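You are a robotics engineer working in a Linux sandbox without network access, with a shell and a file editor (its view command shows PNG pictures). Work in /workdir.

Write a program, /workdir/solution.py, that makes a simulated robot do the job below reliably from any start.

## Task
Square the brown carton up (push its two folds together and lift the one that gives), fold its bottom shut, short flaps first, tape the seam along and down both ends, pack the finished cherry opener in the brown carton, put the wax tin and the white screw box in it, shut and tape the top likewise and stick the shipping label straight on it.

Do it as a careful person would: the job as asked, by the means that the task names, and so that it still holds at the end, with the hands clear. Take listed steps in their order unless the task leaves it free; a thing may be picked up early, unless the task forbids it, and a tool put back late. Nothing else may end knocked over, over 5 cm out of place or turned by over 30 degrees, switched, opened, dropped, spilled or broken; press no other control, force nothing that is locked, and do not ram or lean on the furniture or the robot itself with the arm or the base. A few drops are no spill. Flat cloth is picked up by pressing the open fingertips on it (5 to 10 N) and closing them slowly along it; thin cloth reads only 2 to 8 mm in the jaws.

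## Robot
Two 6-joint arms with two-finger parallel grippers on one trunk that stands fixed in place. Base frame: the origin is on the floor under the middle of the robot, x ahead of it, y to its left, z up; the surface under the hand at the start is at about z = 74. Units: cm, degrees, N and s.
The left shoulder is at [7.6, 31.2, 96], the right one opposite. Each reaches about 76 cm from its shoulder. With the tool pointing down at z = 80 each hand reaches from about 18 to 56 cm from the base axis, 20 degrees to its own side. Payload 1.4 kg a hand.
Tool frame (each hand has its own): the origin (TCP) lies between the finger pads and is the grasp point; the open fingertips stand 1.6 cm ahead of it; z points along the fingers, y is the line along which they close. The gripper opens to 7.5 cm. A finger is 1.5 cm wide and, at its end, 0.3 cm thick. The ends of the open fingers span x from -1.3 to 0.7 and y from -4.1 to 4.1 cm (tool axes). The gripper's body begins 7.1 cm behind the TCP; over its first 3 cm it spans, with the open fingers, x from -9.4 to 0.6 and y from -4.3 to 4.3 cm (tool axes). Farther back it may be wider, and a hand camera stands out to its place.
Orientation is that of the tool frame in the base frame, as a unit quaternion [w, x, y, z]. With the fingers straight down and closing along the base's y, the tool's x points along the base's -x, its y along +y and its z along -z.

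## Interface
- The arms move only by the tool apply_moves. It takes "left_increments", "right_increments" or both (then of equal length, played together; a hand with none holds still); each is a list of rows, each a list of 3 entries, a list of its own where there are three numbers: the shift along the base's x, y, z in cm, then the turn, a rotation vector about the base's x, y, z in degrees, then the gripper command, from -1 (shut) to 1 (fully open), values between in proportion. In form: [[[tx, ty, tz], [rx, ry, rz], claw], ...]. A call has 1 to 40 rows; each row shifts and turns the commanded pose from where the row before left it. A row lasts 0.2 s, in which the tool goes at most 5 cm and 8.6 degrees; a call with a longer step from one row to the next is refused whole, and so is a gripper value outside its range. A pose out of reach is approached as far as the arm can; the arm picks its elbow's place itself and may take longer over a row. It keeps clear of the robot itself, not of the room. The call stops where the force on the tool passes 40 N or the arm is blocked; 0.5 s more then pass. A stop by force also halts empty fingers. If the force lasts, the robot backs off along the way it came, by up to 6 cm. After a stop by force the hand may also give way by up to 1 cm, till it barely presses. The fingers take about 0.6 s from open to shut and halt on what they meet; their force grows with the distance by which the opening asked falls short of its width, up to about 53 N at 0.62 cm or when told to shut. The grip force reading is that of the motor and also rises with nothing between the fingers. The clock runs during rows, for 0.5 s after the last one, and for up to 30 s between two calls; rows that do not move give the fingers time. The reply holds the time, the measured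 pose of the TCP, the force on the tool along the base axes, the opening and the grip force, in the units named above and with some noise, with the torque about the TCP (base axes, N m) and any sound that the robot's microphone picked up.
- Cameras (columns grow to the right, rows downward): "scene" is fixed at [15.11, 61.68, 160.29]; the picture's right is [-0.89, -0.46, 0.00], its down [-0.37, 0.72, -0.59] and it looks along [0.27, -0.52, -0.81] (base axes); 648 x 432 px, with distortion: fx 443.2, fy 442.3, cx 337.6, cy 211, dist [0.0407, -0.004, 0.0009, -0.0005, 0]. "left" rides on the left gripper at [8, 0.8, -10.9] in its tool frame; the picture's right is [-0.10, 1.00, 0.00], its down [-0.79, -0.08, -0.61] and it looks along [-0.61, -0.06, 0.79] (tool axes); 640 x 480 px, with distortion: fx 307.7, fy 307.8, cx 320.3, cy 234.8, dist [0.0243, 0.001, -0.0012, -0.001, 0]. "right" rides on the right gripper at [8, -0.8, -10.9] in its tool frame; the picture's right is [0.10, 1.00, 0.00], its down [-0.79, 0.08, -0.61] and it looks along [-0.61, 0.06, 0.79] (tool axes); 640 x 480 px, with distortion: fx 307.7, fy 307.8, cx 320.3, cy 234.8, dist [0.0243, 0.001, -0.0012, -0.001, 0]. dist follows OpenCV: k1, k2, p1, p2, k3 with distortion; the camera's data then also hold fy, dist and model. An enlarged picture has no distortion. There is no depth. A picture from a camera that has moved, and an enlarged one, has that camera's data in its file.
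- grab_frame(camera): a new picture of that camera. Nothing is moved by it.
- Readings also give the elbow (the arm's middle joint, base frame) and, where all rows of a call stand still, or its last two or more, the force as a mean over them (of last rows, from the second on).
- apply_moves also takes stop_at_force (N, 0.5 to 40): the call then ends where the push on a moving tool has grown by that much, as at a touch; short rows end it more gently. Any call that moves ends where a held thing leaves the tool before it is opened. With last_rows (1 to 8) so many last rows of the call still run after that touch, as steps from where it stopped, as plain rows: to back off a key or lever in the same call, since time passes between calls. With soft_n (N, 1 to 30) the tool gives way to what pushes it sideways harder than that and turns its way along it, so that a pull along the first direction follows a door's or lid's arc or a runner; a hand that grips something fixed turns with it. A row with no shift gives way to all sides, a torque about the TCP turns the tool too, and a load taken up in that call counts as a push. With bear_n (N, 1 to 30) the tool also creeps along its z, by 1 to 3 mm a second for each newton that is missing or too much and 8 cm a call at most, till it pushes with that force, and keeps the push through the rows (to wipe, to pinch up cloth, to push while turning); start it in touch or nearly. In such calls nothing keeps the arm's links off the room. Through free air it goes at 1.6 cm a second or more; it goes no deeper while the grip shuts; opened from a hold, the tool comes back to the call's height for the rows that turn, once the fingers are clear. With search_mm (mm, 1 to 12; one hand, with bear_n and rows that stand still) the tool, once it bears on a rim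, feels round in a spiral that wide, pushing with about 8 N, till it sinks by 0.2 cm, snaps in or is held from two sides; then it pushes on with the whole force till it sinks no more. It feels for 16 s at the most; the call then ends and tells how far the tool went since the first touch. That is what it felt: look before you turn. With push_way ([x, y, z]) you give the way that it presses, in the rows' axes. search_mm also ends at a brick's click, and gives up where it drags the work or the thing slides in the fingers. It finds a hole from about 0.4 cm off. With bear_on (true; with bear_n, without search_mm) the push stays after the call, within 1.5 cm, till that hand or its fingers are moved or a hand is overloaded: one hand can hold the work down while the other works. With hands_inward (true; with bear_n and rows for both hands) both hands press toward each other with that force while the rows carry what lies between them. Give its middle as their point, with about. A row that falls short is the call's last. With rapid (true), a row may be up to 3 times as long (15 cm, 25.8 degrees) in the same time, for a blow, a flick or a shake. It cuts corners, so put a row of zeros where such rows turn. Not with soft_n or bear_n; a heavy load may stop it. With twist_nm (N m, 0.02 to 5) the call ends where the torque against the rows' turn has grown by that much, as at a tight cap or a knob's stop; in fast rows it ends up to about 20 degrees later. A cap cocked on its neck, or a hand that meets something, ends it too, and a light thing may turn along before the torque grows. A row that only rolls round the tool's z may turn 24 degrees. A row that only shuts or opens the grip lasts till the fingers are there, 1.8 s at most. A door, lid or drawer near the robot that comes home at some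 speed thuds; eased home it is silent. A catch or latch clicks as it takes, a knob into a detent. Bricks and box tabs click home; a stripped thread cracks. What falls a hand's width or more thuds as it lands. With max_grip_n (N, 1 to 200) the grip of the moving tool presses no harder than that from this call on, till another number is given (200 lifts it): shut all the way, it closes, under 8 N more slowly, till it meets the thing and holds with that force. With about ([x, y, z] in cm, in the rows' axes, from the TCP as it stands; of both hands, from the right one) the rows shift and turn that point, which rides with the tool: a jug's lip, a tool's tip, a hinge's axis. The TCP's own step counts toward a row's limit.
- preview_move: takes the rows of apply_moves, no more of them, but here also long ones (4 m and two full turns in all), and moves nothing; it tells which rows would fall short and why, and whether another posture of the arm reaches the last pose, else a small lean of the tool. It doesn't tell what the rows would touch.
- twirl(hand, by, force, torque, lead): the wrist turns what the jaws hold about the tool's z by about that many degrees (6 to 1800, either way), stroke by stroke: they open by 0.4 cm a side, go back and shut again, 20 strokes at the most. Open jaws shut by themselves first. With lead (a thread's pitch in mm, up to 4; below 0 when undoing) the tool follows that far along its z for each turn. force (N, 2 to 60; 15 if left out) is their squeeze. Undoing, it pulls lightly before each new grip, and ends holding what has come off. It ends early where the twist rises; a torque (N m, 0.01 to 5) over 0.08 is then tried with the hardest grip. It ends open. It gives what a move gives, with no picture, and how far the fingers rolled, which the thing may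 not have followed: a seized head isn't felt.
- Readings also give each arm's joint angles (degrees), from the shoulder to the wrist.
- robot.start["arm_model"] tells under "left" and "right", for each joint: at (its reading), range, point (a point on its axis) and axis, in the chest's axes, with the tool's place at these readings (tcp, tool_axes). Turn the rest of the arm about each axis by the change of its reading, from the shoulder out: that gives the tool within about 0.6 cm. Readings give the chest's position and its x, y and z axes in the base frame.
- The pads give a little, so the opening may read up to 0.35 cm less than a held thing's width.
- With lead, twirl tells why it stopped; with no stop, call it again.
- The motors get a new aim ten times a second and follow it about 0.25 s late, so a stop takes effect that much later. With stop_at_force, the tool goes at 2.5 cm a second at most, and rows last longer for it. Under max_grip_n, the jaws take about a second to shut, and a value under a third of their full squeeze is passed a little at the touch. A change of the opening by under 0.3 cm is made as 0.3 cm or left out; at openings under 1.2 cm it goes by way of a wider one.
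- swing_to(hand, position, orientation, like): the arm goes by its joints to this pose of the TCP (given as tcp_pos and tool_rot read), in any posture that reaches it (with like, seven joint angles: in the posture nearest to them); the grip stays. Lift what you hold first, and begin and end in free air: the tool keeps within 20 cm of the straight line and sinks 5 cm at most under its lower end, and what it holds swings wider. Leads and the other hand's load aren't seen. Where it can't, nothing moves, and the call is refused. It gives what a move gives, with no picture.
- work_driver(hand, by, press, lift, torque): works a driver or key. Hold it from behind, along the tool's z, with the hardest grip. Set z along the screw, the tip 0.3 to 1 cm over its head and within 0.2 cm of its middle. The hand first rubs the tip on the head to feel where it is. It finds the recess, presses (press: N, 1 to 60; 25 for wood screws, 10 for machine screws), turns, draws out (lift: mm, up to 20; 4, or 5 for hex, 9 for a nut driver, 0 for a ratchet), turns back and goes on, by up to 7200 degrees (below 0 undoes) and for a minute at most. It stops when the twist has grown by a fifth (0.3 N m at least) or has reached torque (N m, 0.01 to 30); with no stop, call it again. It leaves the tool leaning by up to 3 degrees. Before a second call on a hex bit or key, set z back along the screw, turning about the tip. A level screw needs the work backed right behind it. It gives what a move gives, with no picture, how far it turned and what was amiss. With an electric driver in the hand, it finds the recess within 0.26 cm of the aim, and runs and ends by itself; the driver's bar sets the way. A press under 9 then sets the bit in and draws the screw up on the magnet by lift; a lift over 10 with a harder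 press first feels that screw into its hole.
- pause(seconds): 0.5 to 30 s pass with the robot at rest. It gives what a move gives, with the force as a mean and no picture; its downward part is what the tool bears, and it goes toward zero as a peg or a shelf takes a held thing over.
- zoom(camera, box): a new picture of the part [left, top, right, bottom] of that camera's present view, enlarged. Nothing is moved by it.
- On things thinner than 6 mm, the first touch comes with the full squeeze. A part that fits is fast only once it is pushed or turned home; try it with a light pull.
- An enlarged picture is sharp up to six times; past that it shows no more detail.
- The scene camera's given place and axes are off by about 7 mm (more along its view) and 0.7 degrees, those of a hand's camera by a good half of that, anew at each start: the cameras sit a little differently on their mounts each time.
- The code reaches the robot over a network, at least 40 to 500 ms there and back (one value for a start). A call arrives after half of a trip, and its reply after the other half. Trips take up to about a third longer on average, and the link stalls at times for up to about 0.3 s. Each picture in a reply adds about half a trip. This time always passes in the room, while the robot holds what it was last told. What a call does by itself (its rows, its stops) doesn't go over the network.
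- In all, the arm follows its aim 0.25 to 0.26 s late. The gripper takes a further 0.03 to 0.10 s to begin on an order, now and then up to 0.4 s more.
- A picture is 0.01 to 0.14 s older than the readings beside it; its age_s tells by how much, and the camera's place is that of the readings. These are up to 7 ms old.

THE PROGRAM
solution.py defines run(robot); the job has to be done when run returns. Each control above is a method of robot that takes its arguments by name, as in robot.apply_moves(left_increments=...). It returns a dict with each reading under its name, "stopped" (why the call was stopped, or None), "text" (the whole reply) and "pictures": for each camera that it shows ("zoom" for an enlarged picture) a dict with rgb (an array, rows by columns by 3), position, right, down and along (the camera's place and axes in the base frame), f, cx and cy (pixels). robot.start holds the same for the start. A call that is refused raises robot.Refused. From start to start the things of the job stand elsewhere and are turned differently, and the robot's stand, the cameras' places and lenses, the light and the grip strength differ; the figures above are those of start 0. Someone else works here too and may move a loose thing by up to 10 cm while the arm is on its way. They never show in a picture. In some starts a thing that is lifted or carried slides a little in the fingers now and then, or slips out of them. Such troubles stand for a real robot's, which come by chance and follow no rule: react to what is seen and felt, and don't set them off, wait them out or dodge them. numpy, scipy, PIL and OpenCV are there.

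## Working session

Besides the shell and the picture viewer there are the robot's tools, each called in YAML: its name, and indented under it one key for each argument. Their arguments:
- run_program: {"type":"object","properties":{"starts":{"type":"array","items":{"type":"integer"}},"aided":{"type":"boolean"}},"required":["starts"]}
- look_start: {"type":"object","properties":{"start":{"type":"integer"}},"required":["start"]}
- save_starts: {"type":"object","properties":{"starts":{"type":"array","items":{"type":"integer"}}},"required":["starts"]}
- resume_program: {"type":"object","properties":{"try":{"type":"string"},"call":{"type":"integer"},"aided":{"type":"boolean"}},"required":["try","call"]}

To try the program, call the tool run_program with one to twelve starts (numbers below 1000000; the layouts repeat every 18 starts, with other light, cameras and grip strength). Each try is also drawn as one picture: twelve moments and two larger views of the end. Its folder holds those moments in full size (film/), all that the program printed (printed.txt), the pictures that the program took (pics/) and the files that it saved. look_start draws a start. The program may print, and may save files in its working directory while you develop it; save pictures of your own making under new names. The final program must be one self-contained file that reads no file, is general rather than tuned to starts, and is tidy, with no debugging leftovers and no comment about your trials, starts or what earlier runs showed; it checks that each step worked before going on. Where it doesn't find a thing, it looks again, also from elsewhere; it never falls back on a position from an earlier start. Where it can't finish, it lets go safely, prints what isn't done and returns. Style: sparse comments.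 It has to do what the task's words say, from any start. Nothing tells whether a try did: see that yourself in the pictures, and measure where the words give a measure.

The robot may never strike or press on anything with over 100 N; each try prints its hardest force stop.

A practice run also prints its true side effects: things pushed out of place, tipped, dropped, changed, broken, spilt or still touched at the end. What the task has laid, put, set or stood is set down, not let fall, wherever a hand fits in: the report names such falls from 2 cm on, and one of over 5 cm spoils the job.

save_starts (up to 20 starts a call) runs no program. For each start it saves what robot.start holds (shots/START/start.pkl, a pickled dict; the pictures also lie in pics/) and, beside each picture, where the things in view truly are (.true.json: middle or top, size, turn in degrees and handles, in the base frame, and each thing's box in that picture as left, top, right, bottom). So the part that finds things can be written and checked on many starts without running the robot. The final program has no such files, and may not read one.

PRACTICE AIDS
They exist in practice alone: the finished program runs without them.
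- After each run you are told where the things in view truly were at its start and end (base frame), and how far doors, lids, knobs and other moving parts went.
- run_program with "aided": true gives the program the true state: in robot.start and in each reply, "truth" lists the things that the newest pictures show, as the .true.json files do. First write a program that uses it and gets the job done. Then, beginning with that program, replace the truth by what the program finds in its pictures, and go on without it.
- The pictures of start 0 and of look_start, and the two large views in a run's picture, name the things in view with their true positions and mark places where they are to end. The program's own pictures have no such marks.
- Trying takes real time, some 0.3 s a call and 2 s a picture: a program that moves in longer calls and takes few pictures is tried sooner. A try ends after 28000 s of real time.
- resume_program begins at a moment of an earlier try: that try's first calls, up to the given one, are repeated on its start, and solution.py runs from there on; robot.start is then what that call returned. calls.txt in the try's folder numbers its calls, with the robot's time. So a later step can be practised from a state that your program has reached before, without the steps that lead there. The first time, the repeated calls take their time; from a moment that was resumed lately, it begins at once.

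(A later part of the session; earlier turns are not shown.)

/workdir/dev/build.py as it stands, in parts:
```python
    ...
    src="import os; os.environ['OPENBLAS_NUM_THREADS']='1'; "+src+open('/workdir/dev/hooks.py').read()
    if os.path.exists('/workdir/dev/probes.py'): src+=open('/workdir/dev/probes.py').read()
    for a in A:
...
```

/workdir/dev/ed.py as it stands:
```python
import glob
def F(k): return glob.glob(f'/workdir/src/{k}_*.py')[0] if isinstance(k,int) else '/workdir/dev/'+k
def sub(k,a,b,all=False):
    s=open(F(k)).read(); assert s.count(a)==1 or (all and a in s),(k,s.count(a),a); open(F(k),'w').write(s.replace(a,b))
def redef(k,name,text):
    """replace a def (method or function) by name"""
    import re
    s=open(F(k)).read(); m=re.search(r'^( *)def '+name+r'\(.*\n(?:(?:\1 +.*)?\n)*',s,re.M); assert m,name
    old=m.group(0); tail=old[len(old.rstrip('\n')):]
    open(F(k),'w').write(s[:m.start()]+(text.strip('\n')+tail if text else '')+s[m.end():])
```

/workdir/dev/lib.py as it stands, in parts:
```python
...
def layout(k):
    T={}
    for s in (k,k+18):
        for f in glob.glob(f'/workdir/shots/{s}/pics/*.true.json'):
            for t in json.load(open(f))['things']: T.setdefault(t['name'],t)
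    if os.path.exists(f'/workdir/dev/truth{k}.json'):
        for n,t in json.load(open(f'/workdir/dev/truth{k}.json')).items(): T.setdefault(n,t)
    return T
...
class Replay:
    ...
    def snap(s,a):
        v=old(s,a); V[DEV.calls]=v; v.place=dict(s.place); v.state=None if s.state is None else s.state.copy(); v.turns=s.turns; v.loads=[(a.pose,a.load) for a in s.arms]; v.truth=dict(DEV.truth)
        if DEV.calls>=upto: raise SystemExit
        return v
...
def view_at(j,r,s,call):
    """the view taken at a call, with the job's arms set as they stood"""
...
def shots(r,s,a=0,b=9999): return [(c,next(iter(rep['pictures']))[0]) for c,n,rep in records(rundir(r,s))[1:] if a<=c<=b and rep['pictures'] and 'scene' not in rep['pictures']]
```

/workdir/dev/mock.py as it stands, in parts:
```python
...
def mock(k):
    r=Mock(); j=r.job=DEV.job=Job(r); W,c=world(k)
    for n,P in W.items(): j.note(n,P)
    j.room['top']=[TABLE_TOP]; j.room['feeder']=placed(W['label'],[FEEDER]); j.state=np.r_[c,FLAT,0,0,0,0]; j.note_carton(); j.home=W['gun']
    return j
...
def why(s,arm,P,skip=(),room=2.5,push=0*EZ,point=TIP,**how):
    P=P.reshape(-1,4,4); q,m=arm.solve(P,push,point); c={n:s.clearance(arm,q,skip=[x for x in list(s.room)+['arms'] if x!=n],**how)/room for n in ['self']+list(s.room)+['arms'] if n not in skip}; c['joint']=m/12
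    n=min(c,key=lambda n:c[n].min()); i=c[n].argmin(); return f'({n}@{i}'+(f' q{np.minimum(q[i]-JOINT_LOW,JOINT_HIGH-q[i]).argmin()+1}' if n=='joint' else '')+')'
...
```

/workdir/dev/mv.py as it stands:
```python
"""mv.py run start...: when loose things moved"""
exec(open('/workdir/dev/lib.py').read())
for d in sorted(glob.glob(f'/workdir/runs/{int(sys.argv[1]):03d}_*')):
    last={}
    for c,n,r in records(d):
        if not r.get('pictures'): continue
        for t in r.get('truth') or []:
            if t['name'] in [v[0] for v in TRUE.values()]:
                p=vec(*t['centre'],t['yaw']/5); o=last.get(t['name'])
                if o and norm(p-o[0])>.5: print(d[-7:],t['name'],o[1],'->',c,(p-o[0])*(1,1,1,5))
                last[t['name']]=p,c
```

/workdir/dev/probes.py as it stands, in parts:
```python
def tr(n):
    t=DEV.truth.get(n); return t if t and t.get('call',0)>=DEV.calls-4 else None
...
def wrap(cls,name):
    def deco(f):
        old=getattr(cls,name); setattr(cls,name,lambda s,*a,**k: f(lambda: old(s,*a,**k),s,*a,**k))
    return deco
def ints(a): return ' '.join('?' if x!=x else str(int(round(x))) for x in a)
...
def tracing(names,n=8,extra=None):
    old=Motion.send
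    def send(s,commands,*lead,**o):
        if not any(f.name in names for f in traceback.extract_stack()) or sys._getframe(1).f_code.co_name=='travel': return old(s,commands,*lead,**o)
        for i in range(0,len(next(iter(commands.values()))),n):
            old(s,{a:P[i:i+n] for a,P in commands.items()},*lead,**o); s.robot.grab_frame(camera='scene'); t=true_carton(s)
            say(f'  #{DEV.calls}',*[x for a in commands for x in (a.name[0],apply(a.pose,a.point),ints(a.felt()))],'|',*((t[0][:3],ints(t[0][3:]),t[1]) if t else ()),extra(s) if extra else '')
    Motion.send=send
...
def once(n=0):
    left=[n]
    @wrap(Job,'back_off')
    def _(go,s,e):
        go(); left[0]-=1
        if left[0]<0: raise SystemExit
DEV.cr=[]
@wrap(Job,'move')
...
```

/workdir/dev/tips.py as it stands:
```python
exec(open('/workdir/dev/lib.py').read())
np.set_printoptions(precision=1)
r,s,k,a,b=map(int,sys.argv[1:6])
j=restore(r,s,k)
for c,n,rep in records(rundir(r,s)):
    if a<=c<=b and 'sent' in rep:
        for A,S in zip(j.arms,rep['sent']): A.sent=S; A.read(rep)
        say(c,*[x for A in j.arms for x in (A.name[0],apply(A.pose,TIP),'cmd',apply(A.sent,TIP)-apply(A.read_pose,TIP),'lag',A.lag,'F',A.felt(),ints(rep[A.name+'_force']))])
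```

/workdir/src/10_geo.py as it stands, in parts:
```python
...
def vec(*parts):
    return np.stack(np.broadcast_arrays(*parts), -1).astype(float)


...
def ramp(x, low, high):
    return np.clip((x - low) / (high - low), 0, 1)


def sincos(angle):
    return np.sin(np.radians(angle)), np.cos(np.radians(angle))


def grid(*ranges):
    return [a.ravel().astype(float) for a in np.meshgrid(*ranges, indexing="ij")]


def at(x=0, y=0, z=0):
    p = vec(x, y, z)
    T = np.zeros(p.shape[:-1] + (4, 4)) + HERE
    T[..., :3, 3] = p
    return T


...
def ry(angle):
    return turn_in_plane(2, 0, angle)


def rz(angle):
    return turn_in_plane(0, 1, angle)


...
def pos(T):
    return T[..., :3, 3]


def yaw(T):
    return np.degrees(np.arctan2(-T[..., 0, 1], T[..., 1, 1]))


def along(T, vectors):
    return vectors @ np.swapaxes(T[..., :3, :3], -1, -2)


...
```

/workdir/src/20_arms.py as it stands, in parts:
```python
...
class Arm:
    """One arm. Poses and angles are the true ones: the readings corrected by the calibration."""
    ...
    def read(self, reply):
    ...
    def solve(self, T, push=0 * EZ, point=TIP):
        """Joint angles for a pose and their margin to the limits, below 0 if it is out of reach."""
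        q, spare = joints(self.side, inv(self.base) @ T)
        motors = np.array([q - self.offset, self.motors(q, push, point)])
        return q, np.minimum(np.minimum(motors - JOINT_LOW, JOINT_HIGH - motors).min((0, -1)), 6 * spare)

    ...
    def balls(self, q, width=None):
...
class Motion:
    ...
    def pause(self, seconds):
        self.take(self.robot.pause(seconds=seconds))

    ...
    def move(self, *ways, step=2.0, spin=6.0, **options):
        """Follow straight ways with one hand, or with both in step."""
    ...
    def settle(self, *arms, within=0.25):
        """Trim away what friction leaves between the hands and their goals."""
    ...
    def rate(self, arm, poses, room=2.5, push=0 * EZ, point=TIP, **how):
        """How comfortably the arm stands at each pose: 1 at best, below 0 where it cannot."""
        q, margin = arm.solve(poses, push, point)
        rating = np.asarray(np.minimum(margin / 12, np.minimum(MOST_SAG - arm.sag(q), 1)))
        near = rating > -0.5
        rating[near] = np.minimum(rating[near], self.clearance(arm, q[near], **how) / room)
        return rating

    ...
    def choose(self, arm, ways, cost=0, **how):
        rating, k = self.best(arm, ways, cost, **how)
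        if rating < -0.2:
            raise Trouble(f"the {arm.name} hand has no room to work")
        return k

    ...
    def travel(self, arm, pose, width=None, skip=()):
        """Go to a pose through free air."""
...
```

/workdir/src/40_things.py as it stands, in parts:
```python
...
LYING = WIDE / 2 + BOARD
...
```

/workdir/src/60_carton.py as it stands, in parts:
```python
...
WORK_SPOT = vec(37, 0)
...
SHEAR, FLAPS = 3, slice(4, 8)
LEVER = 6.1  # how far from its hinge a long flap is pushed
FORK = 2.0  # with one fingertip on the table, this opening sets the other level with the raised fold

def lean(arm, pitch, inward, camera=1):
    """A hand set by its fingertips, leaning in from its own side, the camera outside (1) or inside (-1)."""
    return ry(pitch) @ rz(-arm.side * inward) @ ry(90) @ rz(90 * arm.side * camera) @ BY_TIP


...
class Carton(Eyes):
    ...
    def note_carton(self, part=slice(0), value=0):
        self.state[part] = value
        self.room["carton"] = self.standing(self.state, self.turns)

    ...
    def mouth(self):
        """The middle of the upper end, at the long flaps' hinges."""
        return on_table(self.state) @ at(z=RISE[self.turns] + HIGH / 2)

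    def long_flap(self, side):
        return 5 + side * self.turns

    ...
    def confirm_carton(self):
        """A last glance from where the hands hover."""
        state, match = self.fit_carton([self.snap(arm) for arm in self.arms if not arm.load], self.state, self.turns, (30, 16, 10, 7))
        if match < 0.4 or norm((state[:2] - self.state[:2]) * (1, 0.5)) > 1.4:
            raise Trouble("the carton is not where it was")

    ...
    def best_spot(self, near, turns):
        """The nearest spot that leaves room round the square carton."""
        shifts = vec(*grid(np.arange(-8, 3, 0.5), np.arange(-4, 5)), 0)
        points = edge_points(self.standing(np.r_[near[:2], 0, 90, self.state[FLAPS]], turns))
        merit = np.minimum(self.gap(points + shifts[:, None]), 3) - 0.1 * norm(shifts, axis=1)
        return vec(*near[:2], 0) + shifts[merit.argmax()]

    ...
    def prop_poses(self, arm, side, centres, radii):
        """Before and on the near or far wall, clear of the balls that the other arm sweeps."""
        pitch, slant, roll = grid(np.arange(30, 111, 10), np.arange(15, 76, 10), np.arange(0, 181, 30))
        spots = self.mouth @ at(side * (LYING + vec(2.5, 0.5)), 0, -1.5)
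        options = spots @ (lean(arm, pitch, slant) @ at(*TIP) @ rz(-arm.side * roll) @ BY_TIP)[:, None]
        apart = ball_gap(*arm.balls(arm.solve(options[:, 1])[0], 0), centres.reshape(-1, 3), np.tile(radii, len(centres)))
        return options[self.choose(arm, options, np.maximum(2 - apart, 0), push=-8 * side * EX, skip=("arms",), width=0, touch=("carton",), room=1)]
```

View /workdir/dev/m.png

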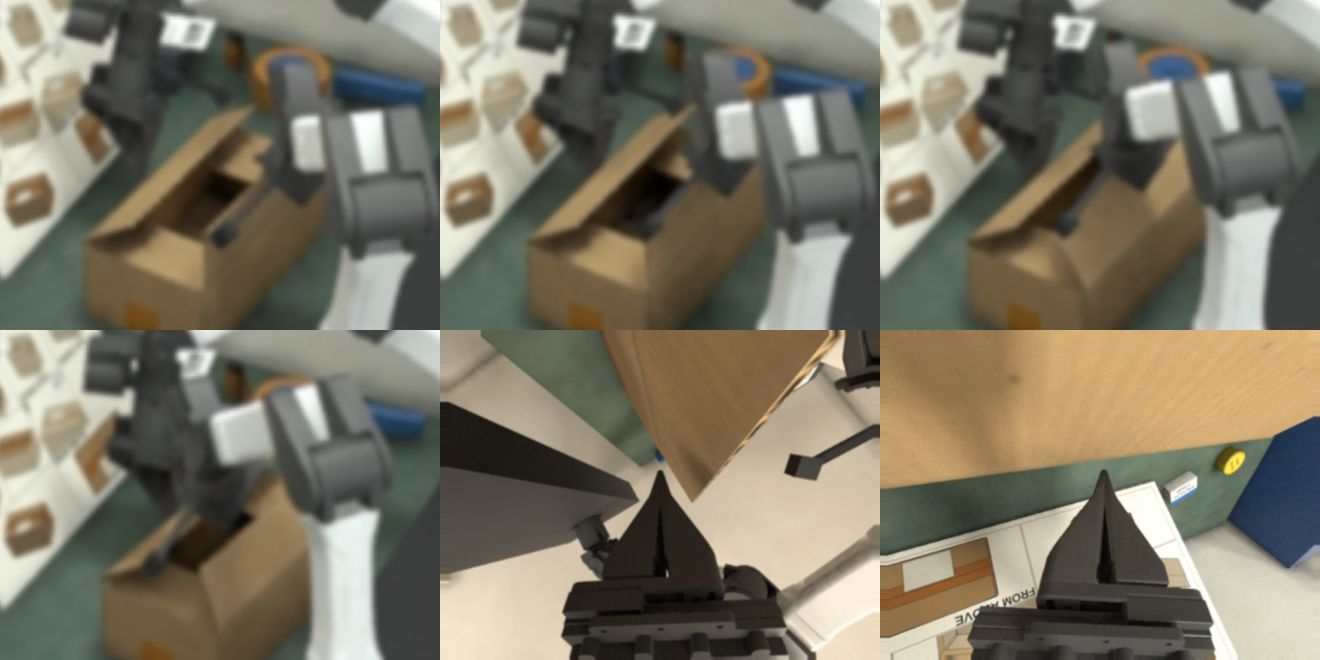

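```bash
cd /workdir && cat > /tmp/e.py <<'E'
exec(open('/workdir/dev/ed.py').read())
sub(60,"""LEVER = 6.1  # how far from its hinge a long flap is pushed
""","""# A long flap's angle, and the push inward and downward that it takes there.
CREASE = np.array([(0, 10, 20, 30, 45, 60, 75, 90), (1, 4, 6.5, 8, 8, 6, 3, 0), (0, 0.7, 2.3, 4.5, 5.5, 5.5, 6, 9)])
""")
redef(60,'crease','''
    def crease(self, side, resting):
        """Fold the near (-1) or far (1) long flap with one hand, while the other props the opposite wall."""
        arm, prop = self.arms[::-side]
        angles = np.linspace(resting, 90, 13)
        (s, c), radius = sincos(angles), np.interp(angles, (45, 90), (6.45, 5.2))
        inward, height = radius * s - 0.3 * c, radius * c + 0.3 * s
        tips = self.mouth @ at(side * (LYING - np.r_[inward[0] - 3 - side, inward, 5.6]), 0, np.r_[height[0], height, 7])
        push, press = (np.interp(angles, CREASE[0], row) * ramp(angles, resting, 1.8 * resting + 1) for row in CREASE[1:])
        pitch, slant = grid(np.arange(50, 106, 5), np.arange(25, 61, 5))
        options = tips @ lean(arm, pitch[:, None] + (side < 0) * np.r_[0, angles, 45] / 4, slant[:, None])
        cost = (np.abs(pitch - 63 + 3 * side) + np.abs(slant - 40 + 5 * side)) / 60
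        way = options[self.choose(arm, options, cost, skip=("carton", "arms"), width=0)]
        hold = self.prop_poses(prop, -side, *arm.balls(arm.solve(way[::2])[0], 0))

        self.travel(prop, hold[0], 0)
        self.travel(arm, way[0], 0)
        self.confirm_carton()
        self.settle(*self.arms, within=0.3)
        self.move(arm.way(way[1:-1], along(self.mouth, vec(-side * push, 0, -press))),
                  prop.way(hold[1], along(self.mouth, vec(side * push, 0, 0))), step=0.9)
        self.pause(10)
        self.move(arm.way(way[-1]), prop.way(hold[0]))
        self.note_carton(self.long_flap(side), 52)
        return self.snap(arm)
''')
s=open('/workdir/dev/probes.py').read(); open('/workdir/dev/probes.py','w').write(s[:s.index('DEV.cr=[]')])
E
python3 /tmp/e.py; cat > dev/x.py <<'E'
once()
@wrap(Job,'crease')
def _(go,s,side,r):
    if side<0: tracing(['crease'],1,lambda s: [(tr('brown carton '+n) or {}).get('centre') for n in ('back wall','back top flap')])
    return go()
E
python3 dev/build.py x.py from=71:14:11 stop=12
```

```text
resume 071_start14 call 352
1712 lines
```

resume_program:
  try: "071_start14"
  call: 352
  aided: true

```text
start 14: the program ran to its end; ended at 768 s after 75 calls; force stops 0; side effects: none; picture: runs/074_start14/film.png
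truly, at the start (base frame, cm): brown carton middle [35.8, 0.5, 74.2], turned -96.0 degrees; finished cherry opener middle [40.0, 30.8, 76.0], turned 174.0 degrees; brown carton inside top [30.3, 1.1, 82.6], turned -96.0 degrees; wax tin middle [60.0, 28.8, 75.1], turned -141.0 degrees; white screw box middle [63.5, 18.6, 75.0], turned 111.0 degrees; shipping label middle [63.3, -39.1, 81.5], turned -77.0 degrees; brown carton back wall middle [34.0, -15.9, 75.1], turned to 178.0 degrees (shut 90.0, open 0.0); brown carton back bottom flap middle [23.8, -14.8, 75.1], turned to 0.0 degrees (shut 90.0, open 0.0); brown carton front bottom flap middle [25.6, 1.6, 74.2], turned to 0.0 degrees (shut 90.0, open 0.0); brown carton back top flap middle [44.1, -17.0, 75.1], turned to 0.0 degrees (shut 90.0, open 0.0); brown carton left wall middle [36.5, 7.2, 74.9], turned to 2.0 degrees (shut 90.0, open 0.0); brown carton front top flap middle [46.0, -0.6, 74.2], turned to 0.0 degrees (shut 90.0, open 0.0); brown carton left bottom flap middle [26.7, 8.3, 74.9], turned to 0.0 degrees (shut 90.0, open 0.0); brown carton left top flap middle [46.3, 6.1, 74.9], turned to 0.0 degrees (shut 90.0, open 0.0); wax rag middle [53.5, 59.3, 90.1], its own corners [[42.7, 69.8, 90.1], [42.8, 49.1, 90.1], [63.7, 49.1, 90.1], [63.6, 69.9, 90.1]], 100% lying open; blue tape gun middle [40.4, -42.6, 76.9], turned 10.0 degrees
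truly, at the end (base frame, cm): brown carton middle [38.9, -0.9, 80.2], turned -99.0 degrees; finished cherry opener middle [40.0, 30.8, 76.0], turned 174.0 degrees; wax tin middle [60.0, 28.8, 75.1], turned -141.0 degrees; white screw box middle [63.5, 18.6, 75.0], turned 111.0 degrees; shipping label middle [63.3, -39.1, 81.5], turned -77.0 degrees; brown carton right top flap middle [28.8, -10.5, 85.5], turned to 95.2 degrees (shut 90.0, open 0.0); brown carton front top flap middle [35.6, -0.4, 88.8], turned to 53.5 degrees (shut 90.0, open 0.0); brown carton right wall middle [28.2, -14.6, 80.2], turned to 89.3 degrees (shut 90.0, open 0.0); brown carton back top flap middle [23.6, 1.4, 90.3], turned to 19.4 degrees (shut 90.0, open 0.0); brown carton left top flap middle [32.4, 11.2, 85.5], turned to 95.7 degrees (shut 90.0, open 0.0); brown carton right bottom flap middle [28.8, -10.5, 74.8], turned to 92.8 degrees (shut 90.0, open 0.0); brown carton left wall middle [33.0, 15.4, 80.2], turned to 89.3 degrees (shut 90.0, open 0.0); brown carton back wall middle [22.3, 1.6, 80.2], turned to 90.7 degrees (shut 90.0, open 0.0); brown carton front bottom flap middle [34.8, -0.2, 74.2], turned to 90.4 degrees (shut 90.0, open 0.0); brown carton back bottom flap middle [26.4, 1.0, 74.2], turned to 90.0 degrees (shut 90.0, open 0.0); brown carton left bottom flap middle [32.4, 11.2, 74.8], turned to 93.1 degrees (shut 90.0, open 0.0)
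truly, parts that move: brown carton back wall turns from 90 (shut) to 0 (open) degrees: 178 at the start, 90.7 to 178 on the way, 90.7 at the end; brown carton back bottom flap turns from 90 (shut) to 0 (open) degrees: 0 at the start, 0 to 90.3 on the way, 90 at the end; brown carton front bottom flap turns from 90 (shut) to 0 (open) degrees: 0 at the start, 0 to 90.5 on the way, 90.4 at the end; brown carton back top flap turns from 90 (shut) to 0 (open) degrees: 0 at the start, 0 to 35.2 on the way, 19.4 at the end; brown carton left wall turns from 90 (shut) to 0 (open) degrees: 2 at the start, 2 to 89.3 on the way, 89.3 at the end; brown carton front top flap turns from 90 (shut) to 0 (open) degrees: 0 at the start, 0 to 90.6 on the way, 53.5 at the end; brown carton left bottom flap turns from 90 (shut) to 0 (open) degrees: 0 at the start, 0 to 94.7 on the way, 93.1 at the end; brown carton left top flap turns from 90 (shut) to 0 (open) degrees: 0 at the start, 0 to 96.2 on the way, 95.7 at the end
```

```bash
cd /workdir && dev/pr - | cut -c1-200 | head -18
```

```text
--- 074_start14
== 11 fold the top's long flaps #352 t686 cpu0
#356 see k-1 [37.4 0.1 -0.4] 89 2 92 2 92 d [-0.1 -0.1 0.5] m0.93/5 | e [0.1 0.2 0.4] 89 1 96 1 96 tilt 90
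#360 confirm [-0. -0.9 -0.6 0.1] 0.89
#368 see k-1 [37.4 0.1 -3.1] 89 54 92 1 92 d [0. -0. -2.7] m0.86/3 | e [0.1 0.1 0.6] 89 53 96 1 96 tilt 90
#374 l [26.6 0.7 92.9] 0 -1 -1 | [37.3 -0.1 -3.7] 89 53 96 1 96 90 [[28.7, -0.2, 80.2], [28.8, -0.2, 90.5]]
#376 l [27.3 0.6 92.9] 0 -1 -1 r [47.6 -0.6 84.2] 0 -1 1 | [37.3 -0.1 -3.7] 89 53 96 1 96 90 [[28.7, -0.2, 80.2], [28.8, -0.2, 90.5]]
#378 l [28.1 0.6 93. ] 0 0 -1 r [47. -0.5 84.5] 0 -1 1 | [37.3 -0.1 -3.7] 89 53 96 1 96 90 [[28.7, -0.2, 80.2], [28.8, -0.2, 90.5]]
#380 l [28.5 0.7 92.8] 0 0 -1 r [46.8 -0.5 84.5] -1 0 1 | [37.2 -0.1 -3.7] 89 53 96 1 95 90 [[28.6, -0.2, 80.2], [28.7, -0.2, 90.5]]
#382 l [28.8 0.6 92.8] 2 -1 -1 r [46.8 -0.6 84.4] -2 0 1 | [37.1 -0.1 -3.1] 89 53 96 4 95 90 [[28.5, -0.3, 80.2], [28.8, -0.3, 90.5]]
#384 l [29.1 0.6 92.7] 4 -1 -1 r [46.8 -0.7 84.5] -4 0 1 | [37.1 -0.1 -3.1] 89 53 96 7 95 90 [[28.5, -0.3, 80.3], [29.0, -0.3, 90.5]]
#386 l [29.7 0.7 92.6] 7 -3 -4 r [46.8 -0.7 84.5] -6 0 1 | [37.1 -0.1 -3.7] 89 53 96 13 95 90 [[28.5, -0.2, 80.2], [29.4, -0.3, 90.4]]
#388 l [30.5 0.7 92.3] 9 -2 -4 r [46.8 -0.7 84.5] -7 0 1 | [37.1 -0.1 -3.7] 89 53 96 22 95 90 [[28.5, -0.2, 80.2], [30.1, -0.4, 90.2]]
#390 l [31.6 0.7 91.8] 8 -1 -4 r [46.7 -0.7 84.5] -9 0 1 | [36.9 0. -4.3] 89 53 96 35 95 90 [[28.3, 0.0, 80.2], [30.7, -0.3, 89.7]]
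#392 l [34.9 0.8 92.3] 5 -1 -4 r [44.6 -0.7 84.5] -6 1 1 | [33.8 0.5 -6.6] 89 53 96 19 95 90 [[25.3, 1.0, 80.2], [26.6, 0.8, 90.3]]
#394 l [37.1 2.1 90.7] 0 0 0 r [41.3 -0.2 84.8] -2 0 1 | [31.9 0.8 -7.2] 89 53 96 19 95 90 [[23.4, 1.3, 80.2], [24.8, 1.1, 90.3]]
#396 l [37.2 2. 89.9] 0 0 0 r [41. -0.4 84.5] 0 0 1 | [31.6 0.8 -7.2] 89 53 96 19 95 90 [[23.1, 1.4, 80.2], [24.5, 1.2, 90.3]]
#398 l [37.4 1.7 89.5] 0 -1 -2 r [41.5 -0.3 84.2] 0 -1 2 | [31.6 0.8 -7.2] 89 54 96 19 95 90 [[23.1, 1.4, 80.2], [24.5, 1.2, 90.3]]
```

```bash
cd /workdir && cat > /tmp/e.py <<'E'
exec(open('/workdir/dev/ed.py').read())
sub(60,"inward[0] - 3 - side","inward[0] - 4")
sub(60,"""        pitch, slant = grid(np.arange(50, 106, 5), np.arange(25, 61, 5))
        options = tips @ lean(arm, pitch[:, None] + (side < 0) * np.r_[0, angles, 45] / 4, slant[:, None])
        cost = (np.abs(pitch - 63 + 3 * side) + np.abs(slant - 40 + 5 * side)) / 60
        way = options[self.choose(arm, options, cost, skip=("carton", "arms"), width=0)]
""","""        overhang, slant = grid(np.arange(0, 41, 5), np.arange(25, 66, 5))
        options = tips @ lean(arm, 90 - side * overhang, slant)[:, None]
        way = options[self.choose(arm, options, (np.abs(overhang - 30) + np.abs(slant - 35)) / 60, skip=("carton", "arms"), width=0)]
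""")
E
python3 /tmp/e.py; cat > dev/c1.py <<'E'
exec(open('/workdir/dev/mock.py').read())
for turns in(1,-1):
  for x in (34,37):
    j=mock(14); j.turns=turns; j.sealed=turns<0; j.note_carton(slice(8),(x,0,0,90,0,92,0,92)); side=-1; arm=j.left
    angles=np.linspace(0,90,13); (s,c),radius=sincos(angles),np.interp(angles,(45,90),(6.45,5.2)); inward,height=radius*s-.3*c,radius*c+.3*s
    tips=j.mouth@at(side*(LYING-np.r_[inward[0]-4,inward,5.6]),0,np.r_[height[0],height,7])
    print(turns,x,*[f'oh{o}: '+ints([10*j.rate(arm,tips@lean(arm,90+o,sl),skip=('carton','arms'),width=0).min() for sl in range(25,66,5)]) for o in (10,20,30)],sep=' | ')
E
dev/py dev/c1.py
```

```text
1 | 34 | oh10: 6 10 10 10 10 10 10 10 10 | oh20: -4 2 8 10 10 10 10 10 10 | oh30: -16 -8 -2 4 10 10 10 10 10
1 | 37 | oh10: 2 8 10 10 10 10 10 10 10 | oh20: -11 -3 3 9 10 10 10 10 10 | oh30: -25 -21 -9 -2 5 10 10 10 10
-1 | 34 | oh10: 10 10 10 10 10 10 10 9 5 | oh20: 10 10 10 10 10 10 10 8 4 | oh30: 3 8 10 10 10 10 10 8 3
-1 | 37 | oh10: 10 10 10 10 10 10 10 10 10 | oh20: 9 10 10 10 10 10 10 10 10 | oh30: -3 3 8 10 10 10 10 10 10
```

```bash
cd /workdir && cat > /tmp/e.py <<'E'
exec(open('/workdir/dev/ed.py').read())
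sub(60,"np.arange(25, 66, 5))","np.arange(25, 46, 5))")
E
python3 /tmp/e.py; echo 'once()' > dev/x.py; python3 dev/build.py x.py from=71:14:11
```

```text
resume 071_start14 call 352
1706 lines
```

resume_program:
  try: "071_start14"
  call: 352
  aided: true

```text
start 14: the program ran to its end; ended at 1010 s after 164 calls; force stops 0; side effects: none; picture: runs/075_start14/film.png
truly, at the start (base frame, cm): brown carton middle [35.8, 0.5, 74.2], turned -96.0 degrees; finished cherry opener middle [40.0, 30.8, 76.0], turned 174.0 degrees; brown carton inside top [30.3, 1.1, 82.6], turned -96.0 degrees; wax tin middle [60.0, 28.8, 75.1], turned -141.0 degrees; white screw box middle [63.5, 18.6, 75.0], turned 111.0 degrees; shipping label middle [63.3, -39.1, 81.5], turned -77.0 degrees; brown carton back wall middle [34.0, -15.9, 75.1], turned to 178.0 degrees (shut 90.0, open 0.0); brown carton back bottom flap middle [23.8, -14.8, 75.1], turned to 0.0 degrees (shut 90.0, open 0.0); brown carton front bottom flap middle [25.6, 1.6, 74.2], turned to 0.0 degrees (shut 90.0, open 0.0); brown carton back top flap middle [44.1, -17.0, 75.1], turned to 0.0 degrees (shut 90.0, open 0.0); brown carton left wall middle [36.5, 7.2, 74.9], turned to 2.0 degrees (shut 90.0, open 0.0); brown carton front top flap middle [46.0, -0.6, 74.2], turned to 0.0 degrees (shut 90.0, open 0.0); brown carton left bottom flap middle [26.7, 8.3, 74.9], turned to 0.0 degrees (shut 90.0, open 0.0); brown carton left top flap middle [46.3, 6.1, 74.9], turned to 0.0 degrees (shut 90.0, open 0.0); wax rag middle [53.5, 59.3, 90.1], its own corners [[42.7, 69.8, 90.1], [42.8, 49.1, 90.1], [63.7, 49.1, 90.1], [63.6, 69.9, 90.1]], 100% lying open; blue tape gun middle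 [40.4, -42.6, 76.9], turned 10.0 degrees
truly, at the end (base frame, cm): brown carton middle [50.6, 2.5, 80.2], turned -93.0 degrees; finished cherry opener middle [40.0, 30.8, 76.0], turned 174.0 degrees; wax tin middle [60.0, 28.8, 75.1], turned -141.0 degrees; white screw box middle [63.5, 18.6, 75.0], turned 111.0 degrees; shipping label middle [63.3, -39.1, 81.5], turned -77.0 degrees; brown carton right top flap middle [41.5, -8.1, 85.5], turned to 95.4 degrees (shut 90.0, open 0.0); brown carton left top flap middle [42.8, 13.9, 85.4], turned to 96.9 degrees (shut 90.0, open 0.0); brown carton back top flap middle [37.9, 3.0, 86.3], turned to 90.4 degrees (shut 90.0, open 0.0); brown carton left wall middle [42.9, 18.0, 80.2], turned to 89.4 degrees (shut 90.0, open 0.0); brown carton right wall middle [41.3, -12.3, 80.2], turned to 89.4 degrees (shut 90.0, open 0.0); brown carton front top flap middle [46.4, 2.7, 86.3], turned to 90.6 degrees (shut 90.0, open 0.0); brown carton back wall middle [33.7, 3.2, 80.2], turned to 90.6 degrees (shut 90.0, open 0.0); brown carton right bottom flap middle [41.5, -8.1, 74.8], turned to 92.9 degrees (shut 90.0, open 0.0); blue tape gun middle [40.5, -41.9, 76.9], turned 10.0 degrees; leaflet middle [70.1, -8.3, 87.3], turned -90.0 degrees; wax rag middle [53.5, 59.3, 90.1], its own corners [[42.7, 69.8, 90.1], [42.8, 49.1, 90.1], [63.7, 49.1, 90.1], [63.6, 69.9, 90.1]], 100% lying open
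truly, parts that move: brown carton back wall turns from 90 (shut) to 0 (open) degrees: 178 at the start, 90.6 to 178 on the way, 90.6 at the end; brown carton back bottom flap turns from 90 (shut) to 0 (open) degrees: 0 at the start, 0 to 90.3 on the way, 90.1 at the end; brown carton front bottom flap turns from 90 (shut) to 0 (open) degrees: 0 at the start, 0 to 90.5 on the way, 90.2 at the end; brown carton back top flap turns from 90 (shut) to 0 (open) degrees: 0 at the start, 0 to 90.6 on the way, 90.4 at the end; brown carton left wall turns from 90 (shut) to 0 (open) degrees: 2 at the start, 2 to 89.4 on the way, 89.4 at the end; brown carton front top flap turns from 90 (shut) to 0 (open) degrees: 0 at the start, 0 to 90.7 on the way, 90.6 at the end; brown carton left bottom flap turns from 90 (shut) to 0 (open) degrees: 0 at the start, 0 to 94.7 on the way, 93.2 at the end; brown carton left top flap turns from 90 (shut) to 0 (open) degrees: 0 at the start, 0 to 97.1 on the way, 96.9 at the end
```

```bash
cd /workdir && dev/pr - | cut -c1-200
```

```text
--- 075_start14
== 11 fold the top's long flaps #352 t686 cpu0
#356 see k-1 [37.5 0. -0.4] 89 1 92 2 92 d [-0.1 -0.1 0.5] m0.90/5 | e [0.1 0.1 0.4] 89 1 96 1 96 tilt 90
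#360 confirm [-0.1 -0.9 -0.4 0. ] 0.89
#368 see k-1 [37.2 -0.1 -3.3] 90 53 92 1 92 d [-0.3 -0.1 -2.9] m0.87/3 | e [0.1 0.2 0.5] 89 53 96 1 95 tilt 90
#380 see k-1 [36.9 0.1 -4.9] 89 52 92 57 92 d [-0.3 0.1 -1.6] m0.84/3 | e [-0. 0.1 0.6] 89 53 96 53 96 tilt 90
== 12 tape the top #380 t750 cpu3
#388 see k-1 [36.9 0.2 -4.9] 89 53 92 54 92 d [0. 0.1 -0. ] m0.83/3 | e [-0. 0.2 0.6] 89 53 96 53 96 tilt 90
#388 tape _________ _________
#397 see k-1 [42.2 4.2 -1.1] 89 54 92 56 92 d [0.2 0.2 -1.1] m0.97/1 | e [0. 0.3 -0.2] 89 53 96 53 95 tilt 90
#399 locate gun 0.2,-0.2,1
#406 load r [-0.2 0.3 -0.4] [-0.2 2.9 -0.5] m1.00 roller [-0.7 8.3 34.1] e [0.5 0.6 0.2]
#415 see k-1 [42.1 3.8 -0.9] 89 53 92 56 92 d [-0.2 -0.3 0.1] m0.89/1 | e [-0.1 -0.1 -0.1] 89 53 96 53 95 tilt 90
#419 load l [-0.3 -0. -1. ] [-0.4 -2.2 -0.3] m0.51 roller [0.3 18.7 4.4] e [-0.3 0.5 -0.2]
#430 rip, snap, rip move<rips<<lambda><_
#445 snap move<lay_strip<<lambda><_
#445 strip left R.RRRRRRR.R
#448 load l [0. -0.7 -0.2] [-0.7 -1.5 2.1] m0.72 roller [-20.7 1.1 13.8] e [0.5 0.1 0.3]
#458 see k-1 [42.3 4.2 -0.7] 89 90 90 90 90 d [0.2 0.3 0.2] m0.89/1 | e [0.1 0.3 0.1] 89 91 96 90 96 tilt 90
#462 load r [-0.1 -0.1 -0.3] [1. -1.8 -0.3] m0.68 roller [0. -19.1 4.1] e [0.3 -0.2 -0.1]
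#482 snap move<lay_strip<<lambda><_
#482 strip right RRRRRRRRR
#485 load r [0.3 -0.5 -0.3] [0.1 -2.2 -0.1] m1.03 roller [-22.6 -3. 12.8] e [0.5 0.8 0. ]
#495 load l [0. -0.2 -0.7] [0.3 -4.4 0.4] m0.67 roller [-2.8 2.8 36.6] e [0.6 -0.2 -0.2]
#516 see k-1 [42.3 4.2 -0.9] 89 90 90 90 90 d [0. 0. -0.2] m0.95/3 | e [0.1 0.3 -0.1] 89 91 97 90 95 tilt 90
#516 tape TTTTTTTTT TTTTTTTTT
== end #516 t1010 cpu12
```

```bash
cd /workdir
cat > dev/c1.py <<'E'
exec(open('/workdir/dev/mock.py').read())
for k in range(18):
    j=mock(k); j.turns=-1; j.sealed=True; j.note_carton(slice(8),(*j.best_spot(WORK_SPOT,-1),90,0,0,0,0)); a=j.left; a.base=at(-1,0,0); out=[]
    for n in ('tin','box'):
        if n=='tin': y,m,t,o=grid(np.arange(0,360,10),[0],np.arange(0,56,5),[0])
        else: y,m,t,o=grid(np.arange(0,360,90),(0,-10,10,-20,20),np.arange(0,56,5),(0,1))
        G=at(z=1.8-t/60)@rz(y+m)@at(-o)@ry(180-t)
        W=(j.place[n]@G)[:,None]@at(z=[-5,0]); how=dict(width=7.5,skip=('arms',),touch=('top',n),room=1.5)
        r=j.rate(a,W,**how).min(1); i=np.argmax(np.minimum(r,.5)-t/200-abs(m)/100-o/10)
        out.append(f'{n} {ints(pos(j.place[n])[:2])} r{r[i]:.1f} y{y[i]:.0f} m{m[i]:.0f} t{t[i]:.0f} o{o[i]:.0f}'+(why(j,a,W[i],**how) if r[i]<.4 else ''))
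    print(k,*out,'op',ints([*pos(j.place['opener'])[:2],yaw(j.place['opener'])]),'lab',ints([*pos(j.place['label'])[:2],yaw(j.place['label'])]))
T=layout(14)
for n in ('finished cherry opener','wax tin','white screw box','shipping label'): print({k:v for k,v in T[n].items() if k not in('box',)})
E
dev/py dev/c1.py
```

```text
0 tin 68 18 r0.6 y260 m0 t40 o0 box 70 29 r0.4 y90 m0 t40 o1(table@1) op 47 24 -5 lab 68 -42 -16
1 tin 48 42 r0.3 y250 m0 t45 o0(tin@1) box 49 34 r0.9 y90 m-20 t0 o0 op 27 33 0 lab 54 -35 5
2 tin 61 27 r0.8 y0 m0 t20 o0 box 73 37 r-0.5 y90 m0 t55 o0(tin@1) op 42 32 3 lab 76 -35 -15
3 tin 59 26 r0.8 y250 m0 t20 o0 box 54 17 r0.9 y180 m0 t0 o0 op 32 24 5 lab 56 -46 34
4 tin 63 22 r0.5 y180 m0 t25 o0 box 63 31 r0.5 y90 m0 t45 o0 op 34 24 0 lab 60 -44 0
5 tin 69 30 r0.4 y320 m0 t40 o0 box 77 39 r-0.9 y90 m0 t55 o1(joint@1 q3) op 44 42 1 lab 76 -30 -35
6 tin 57 32 r0.8 y120 m0 t0 o0 box 70 27 r0.4 y0 m20 t40 o1 op 37 37 -3 lab 64 -37 -8
7 tin 62 25 r0.9 y0 m0 t25 o0 box 54 -6 r0.1 y180 m-10 t35 o1(leaflet@1) op 42 32 178 lab 60 -39 0
8 tin 58 39 r0.6 y200 m0 t30 o0 box 52 27 r1.0 y0 m0 t0 o0 op 30 34 -1 lab 62 -35 -3
9 tin 60 28 r0.7 y20 m0 t20 o0 box 69 40 r0.5 y180 m0 t45 o0 op 39 39 0 lab 64 -29 0
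10 tin 50 25 r0.6 y90 m0 t0 o0 box 63 28 r0.6 y0 m0 t35 o0 op 31 22 1 lab 65 -46 9
11 tin 67 32 r0.5 y250 m0 t35 o0 box 66 17 r0.5 y0 m0 t35 o0 op 46 30 -1 lab 77 -39 5
12 tin 61 24 r0.6 y200 m0 t30 o0 box 62 38 r0.8 y90 m0 t35 o0 op 34 34 0 lab 60 -34 0
13 tin 59 30 r0.5 y280 m0 t40 o0 box 59 1 r0.4 y0 m10 t35 o1 op 39 24 0 lab 64 -44 0
14 tin 60 29 r0.8 y100 m0 t20 o0 box 64 19 r0.6 y180 m10 t40 o0 op 40 31 -6 lab 63 -39 13
15 tin 69 33 r0.6 y270 m0 t40 o0 box 74 41 r-0.1 y90 m-20 t50 o1(opener@1) op 45 42 -1 lab 69 -33 16
16 tin 68 38 r0.5 y170 m0 t40 o0 box 57 31 r0.6 y0 m0 t0 o0 op 37 38 1 lab 72 -36 24
17 tin 59 36 r0.4 y230 m0 t45 o0 box 69 25 r0.6 y180 m20 t45 o0 op 39 29 0 lab 64 -39 0
{'name': 'finished cherry opener', 'centre': [40.0, 30.8, 76.0], 'size': [28.0, 14.6, 4.1], 'yaw': 174.0, 'tilt': 0, 'foot_top_z': [74.0, 78.1], 'handles': [[36.5, 31.1, 77.2]]}
{'name': 'wax tin', 'centre': [60.0, 28.8, 75.1], 'size': [5.0, 5.0, 2.2], 'yaw': -141.0, 'tilt': 0, 'foot_top_z': [74.0, 76.2]}
{'name': 'white screw box', 'centre': [63.5, 18.6, 75.0], 'size': [5.5, 4.0, 2.0], 'yaw': 111.0, 'tilt': 0, 'foot_top_z': [74.0, 76.0]}
{'name': 'shipping label', 'centre': [63.3, -39.1, 81.5], 'size': [7.6, 11.4, 0.0], 'yaw': -77.0, 'tilt': 0, 'foot_top_z': [81.4, 81.6]}
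```

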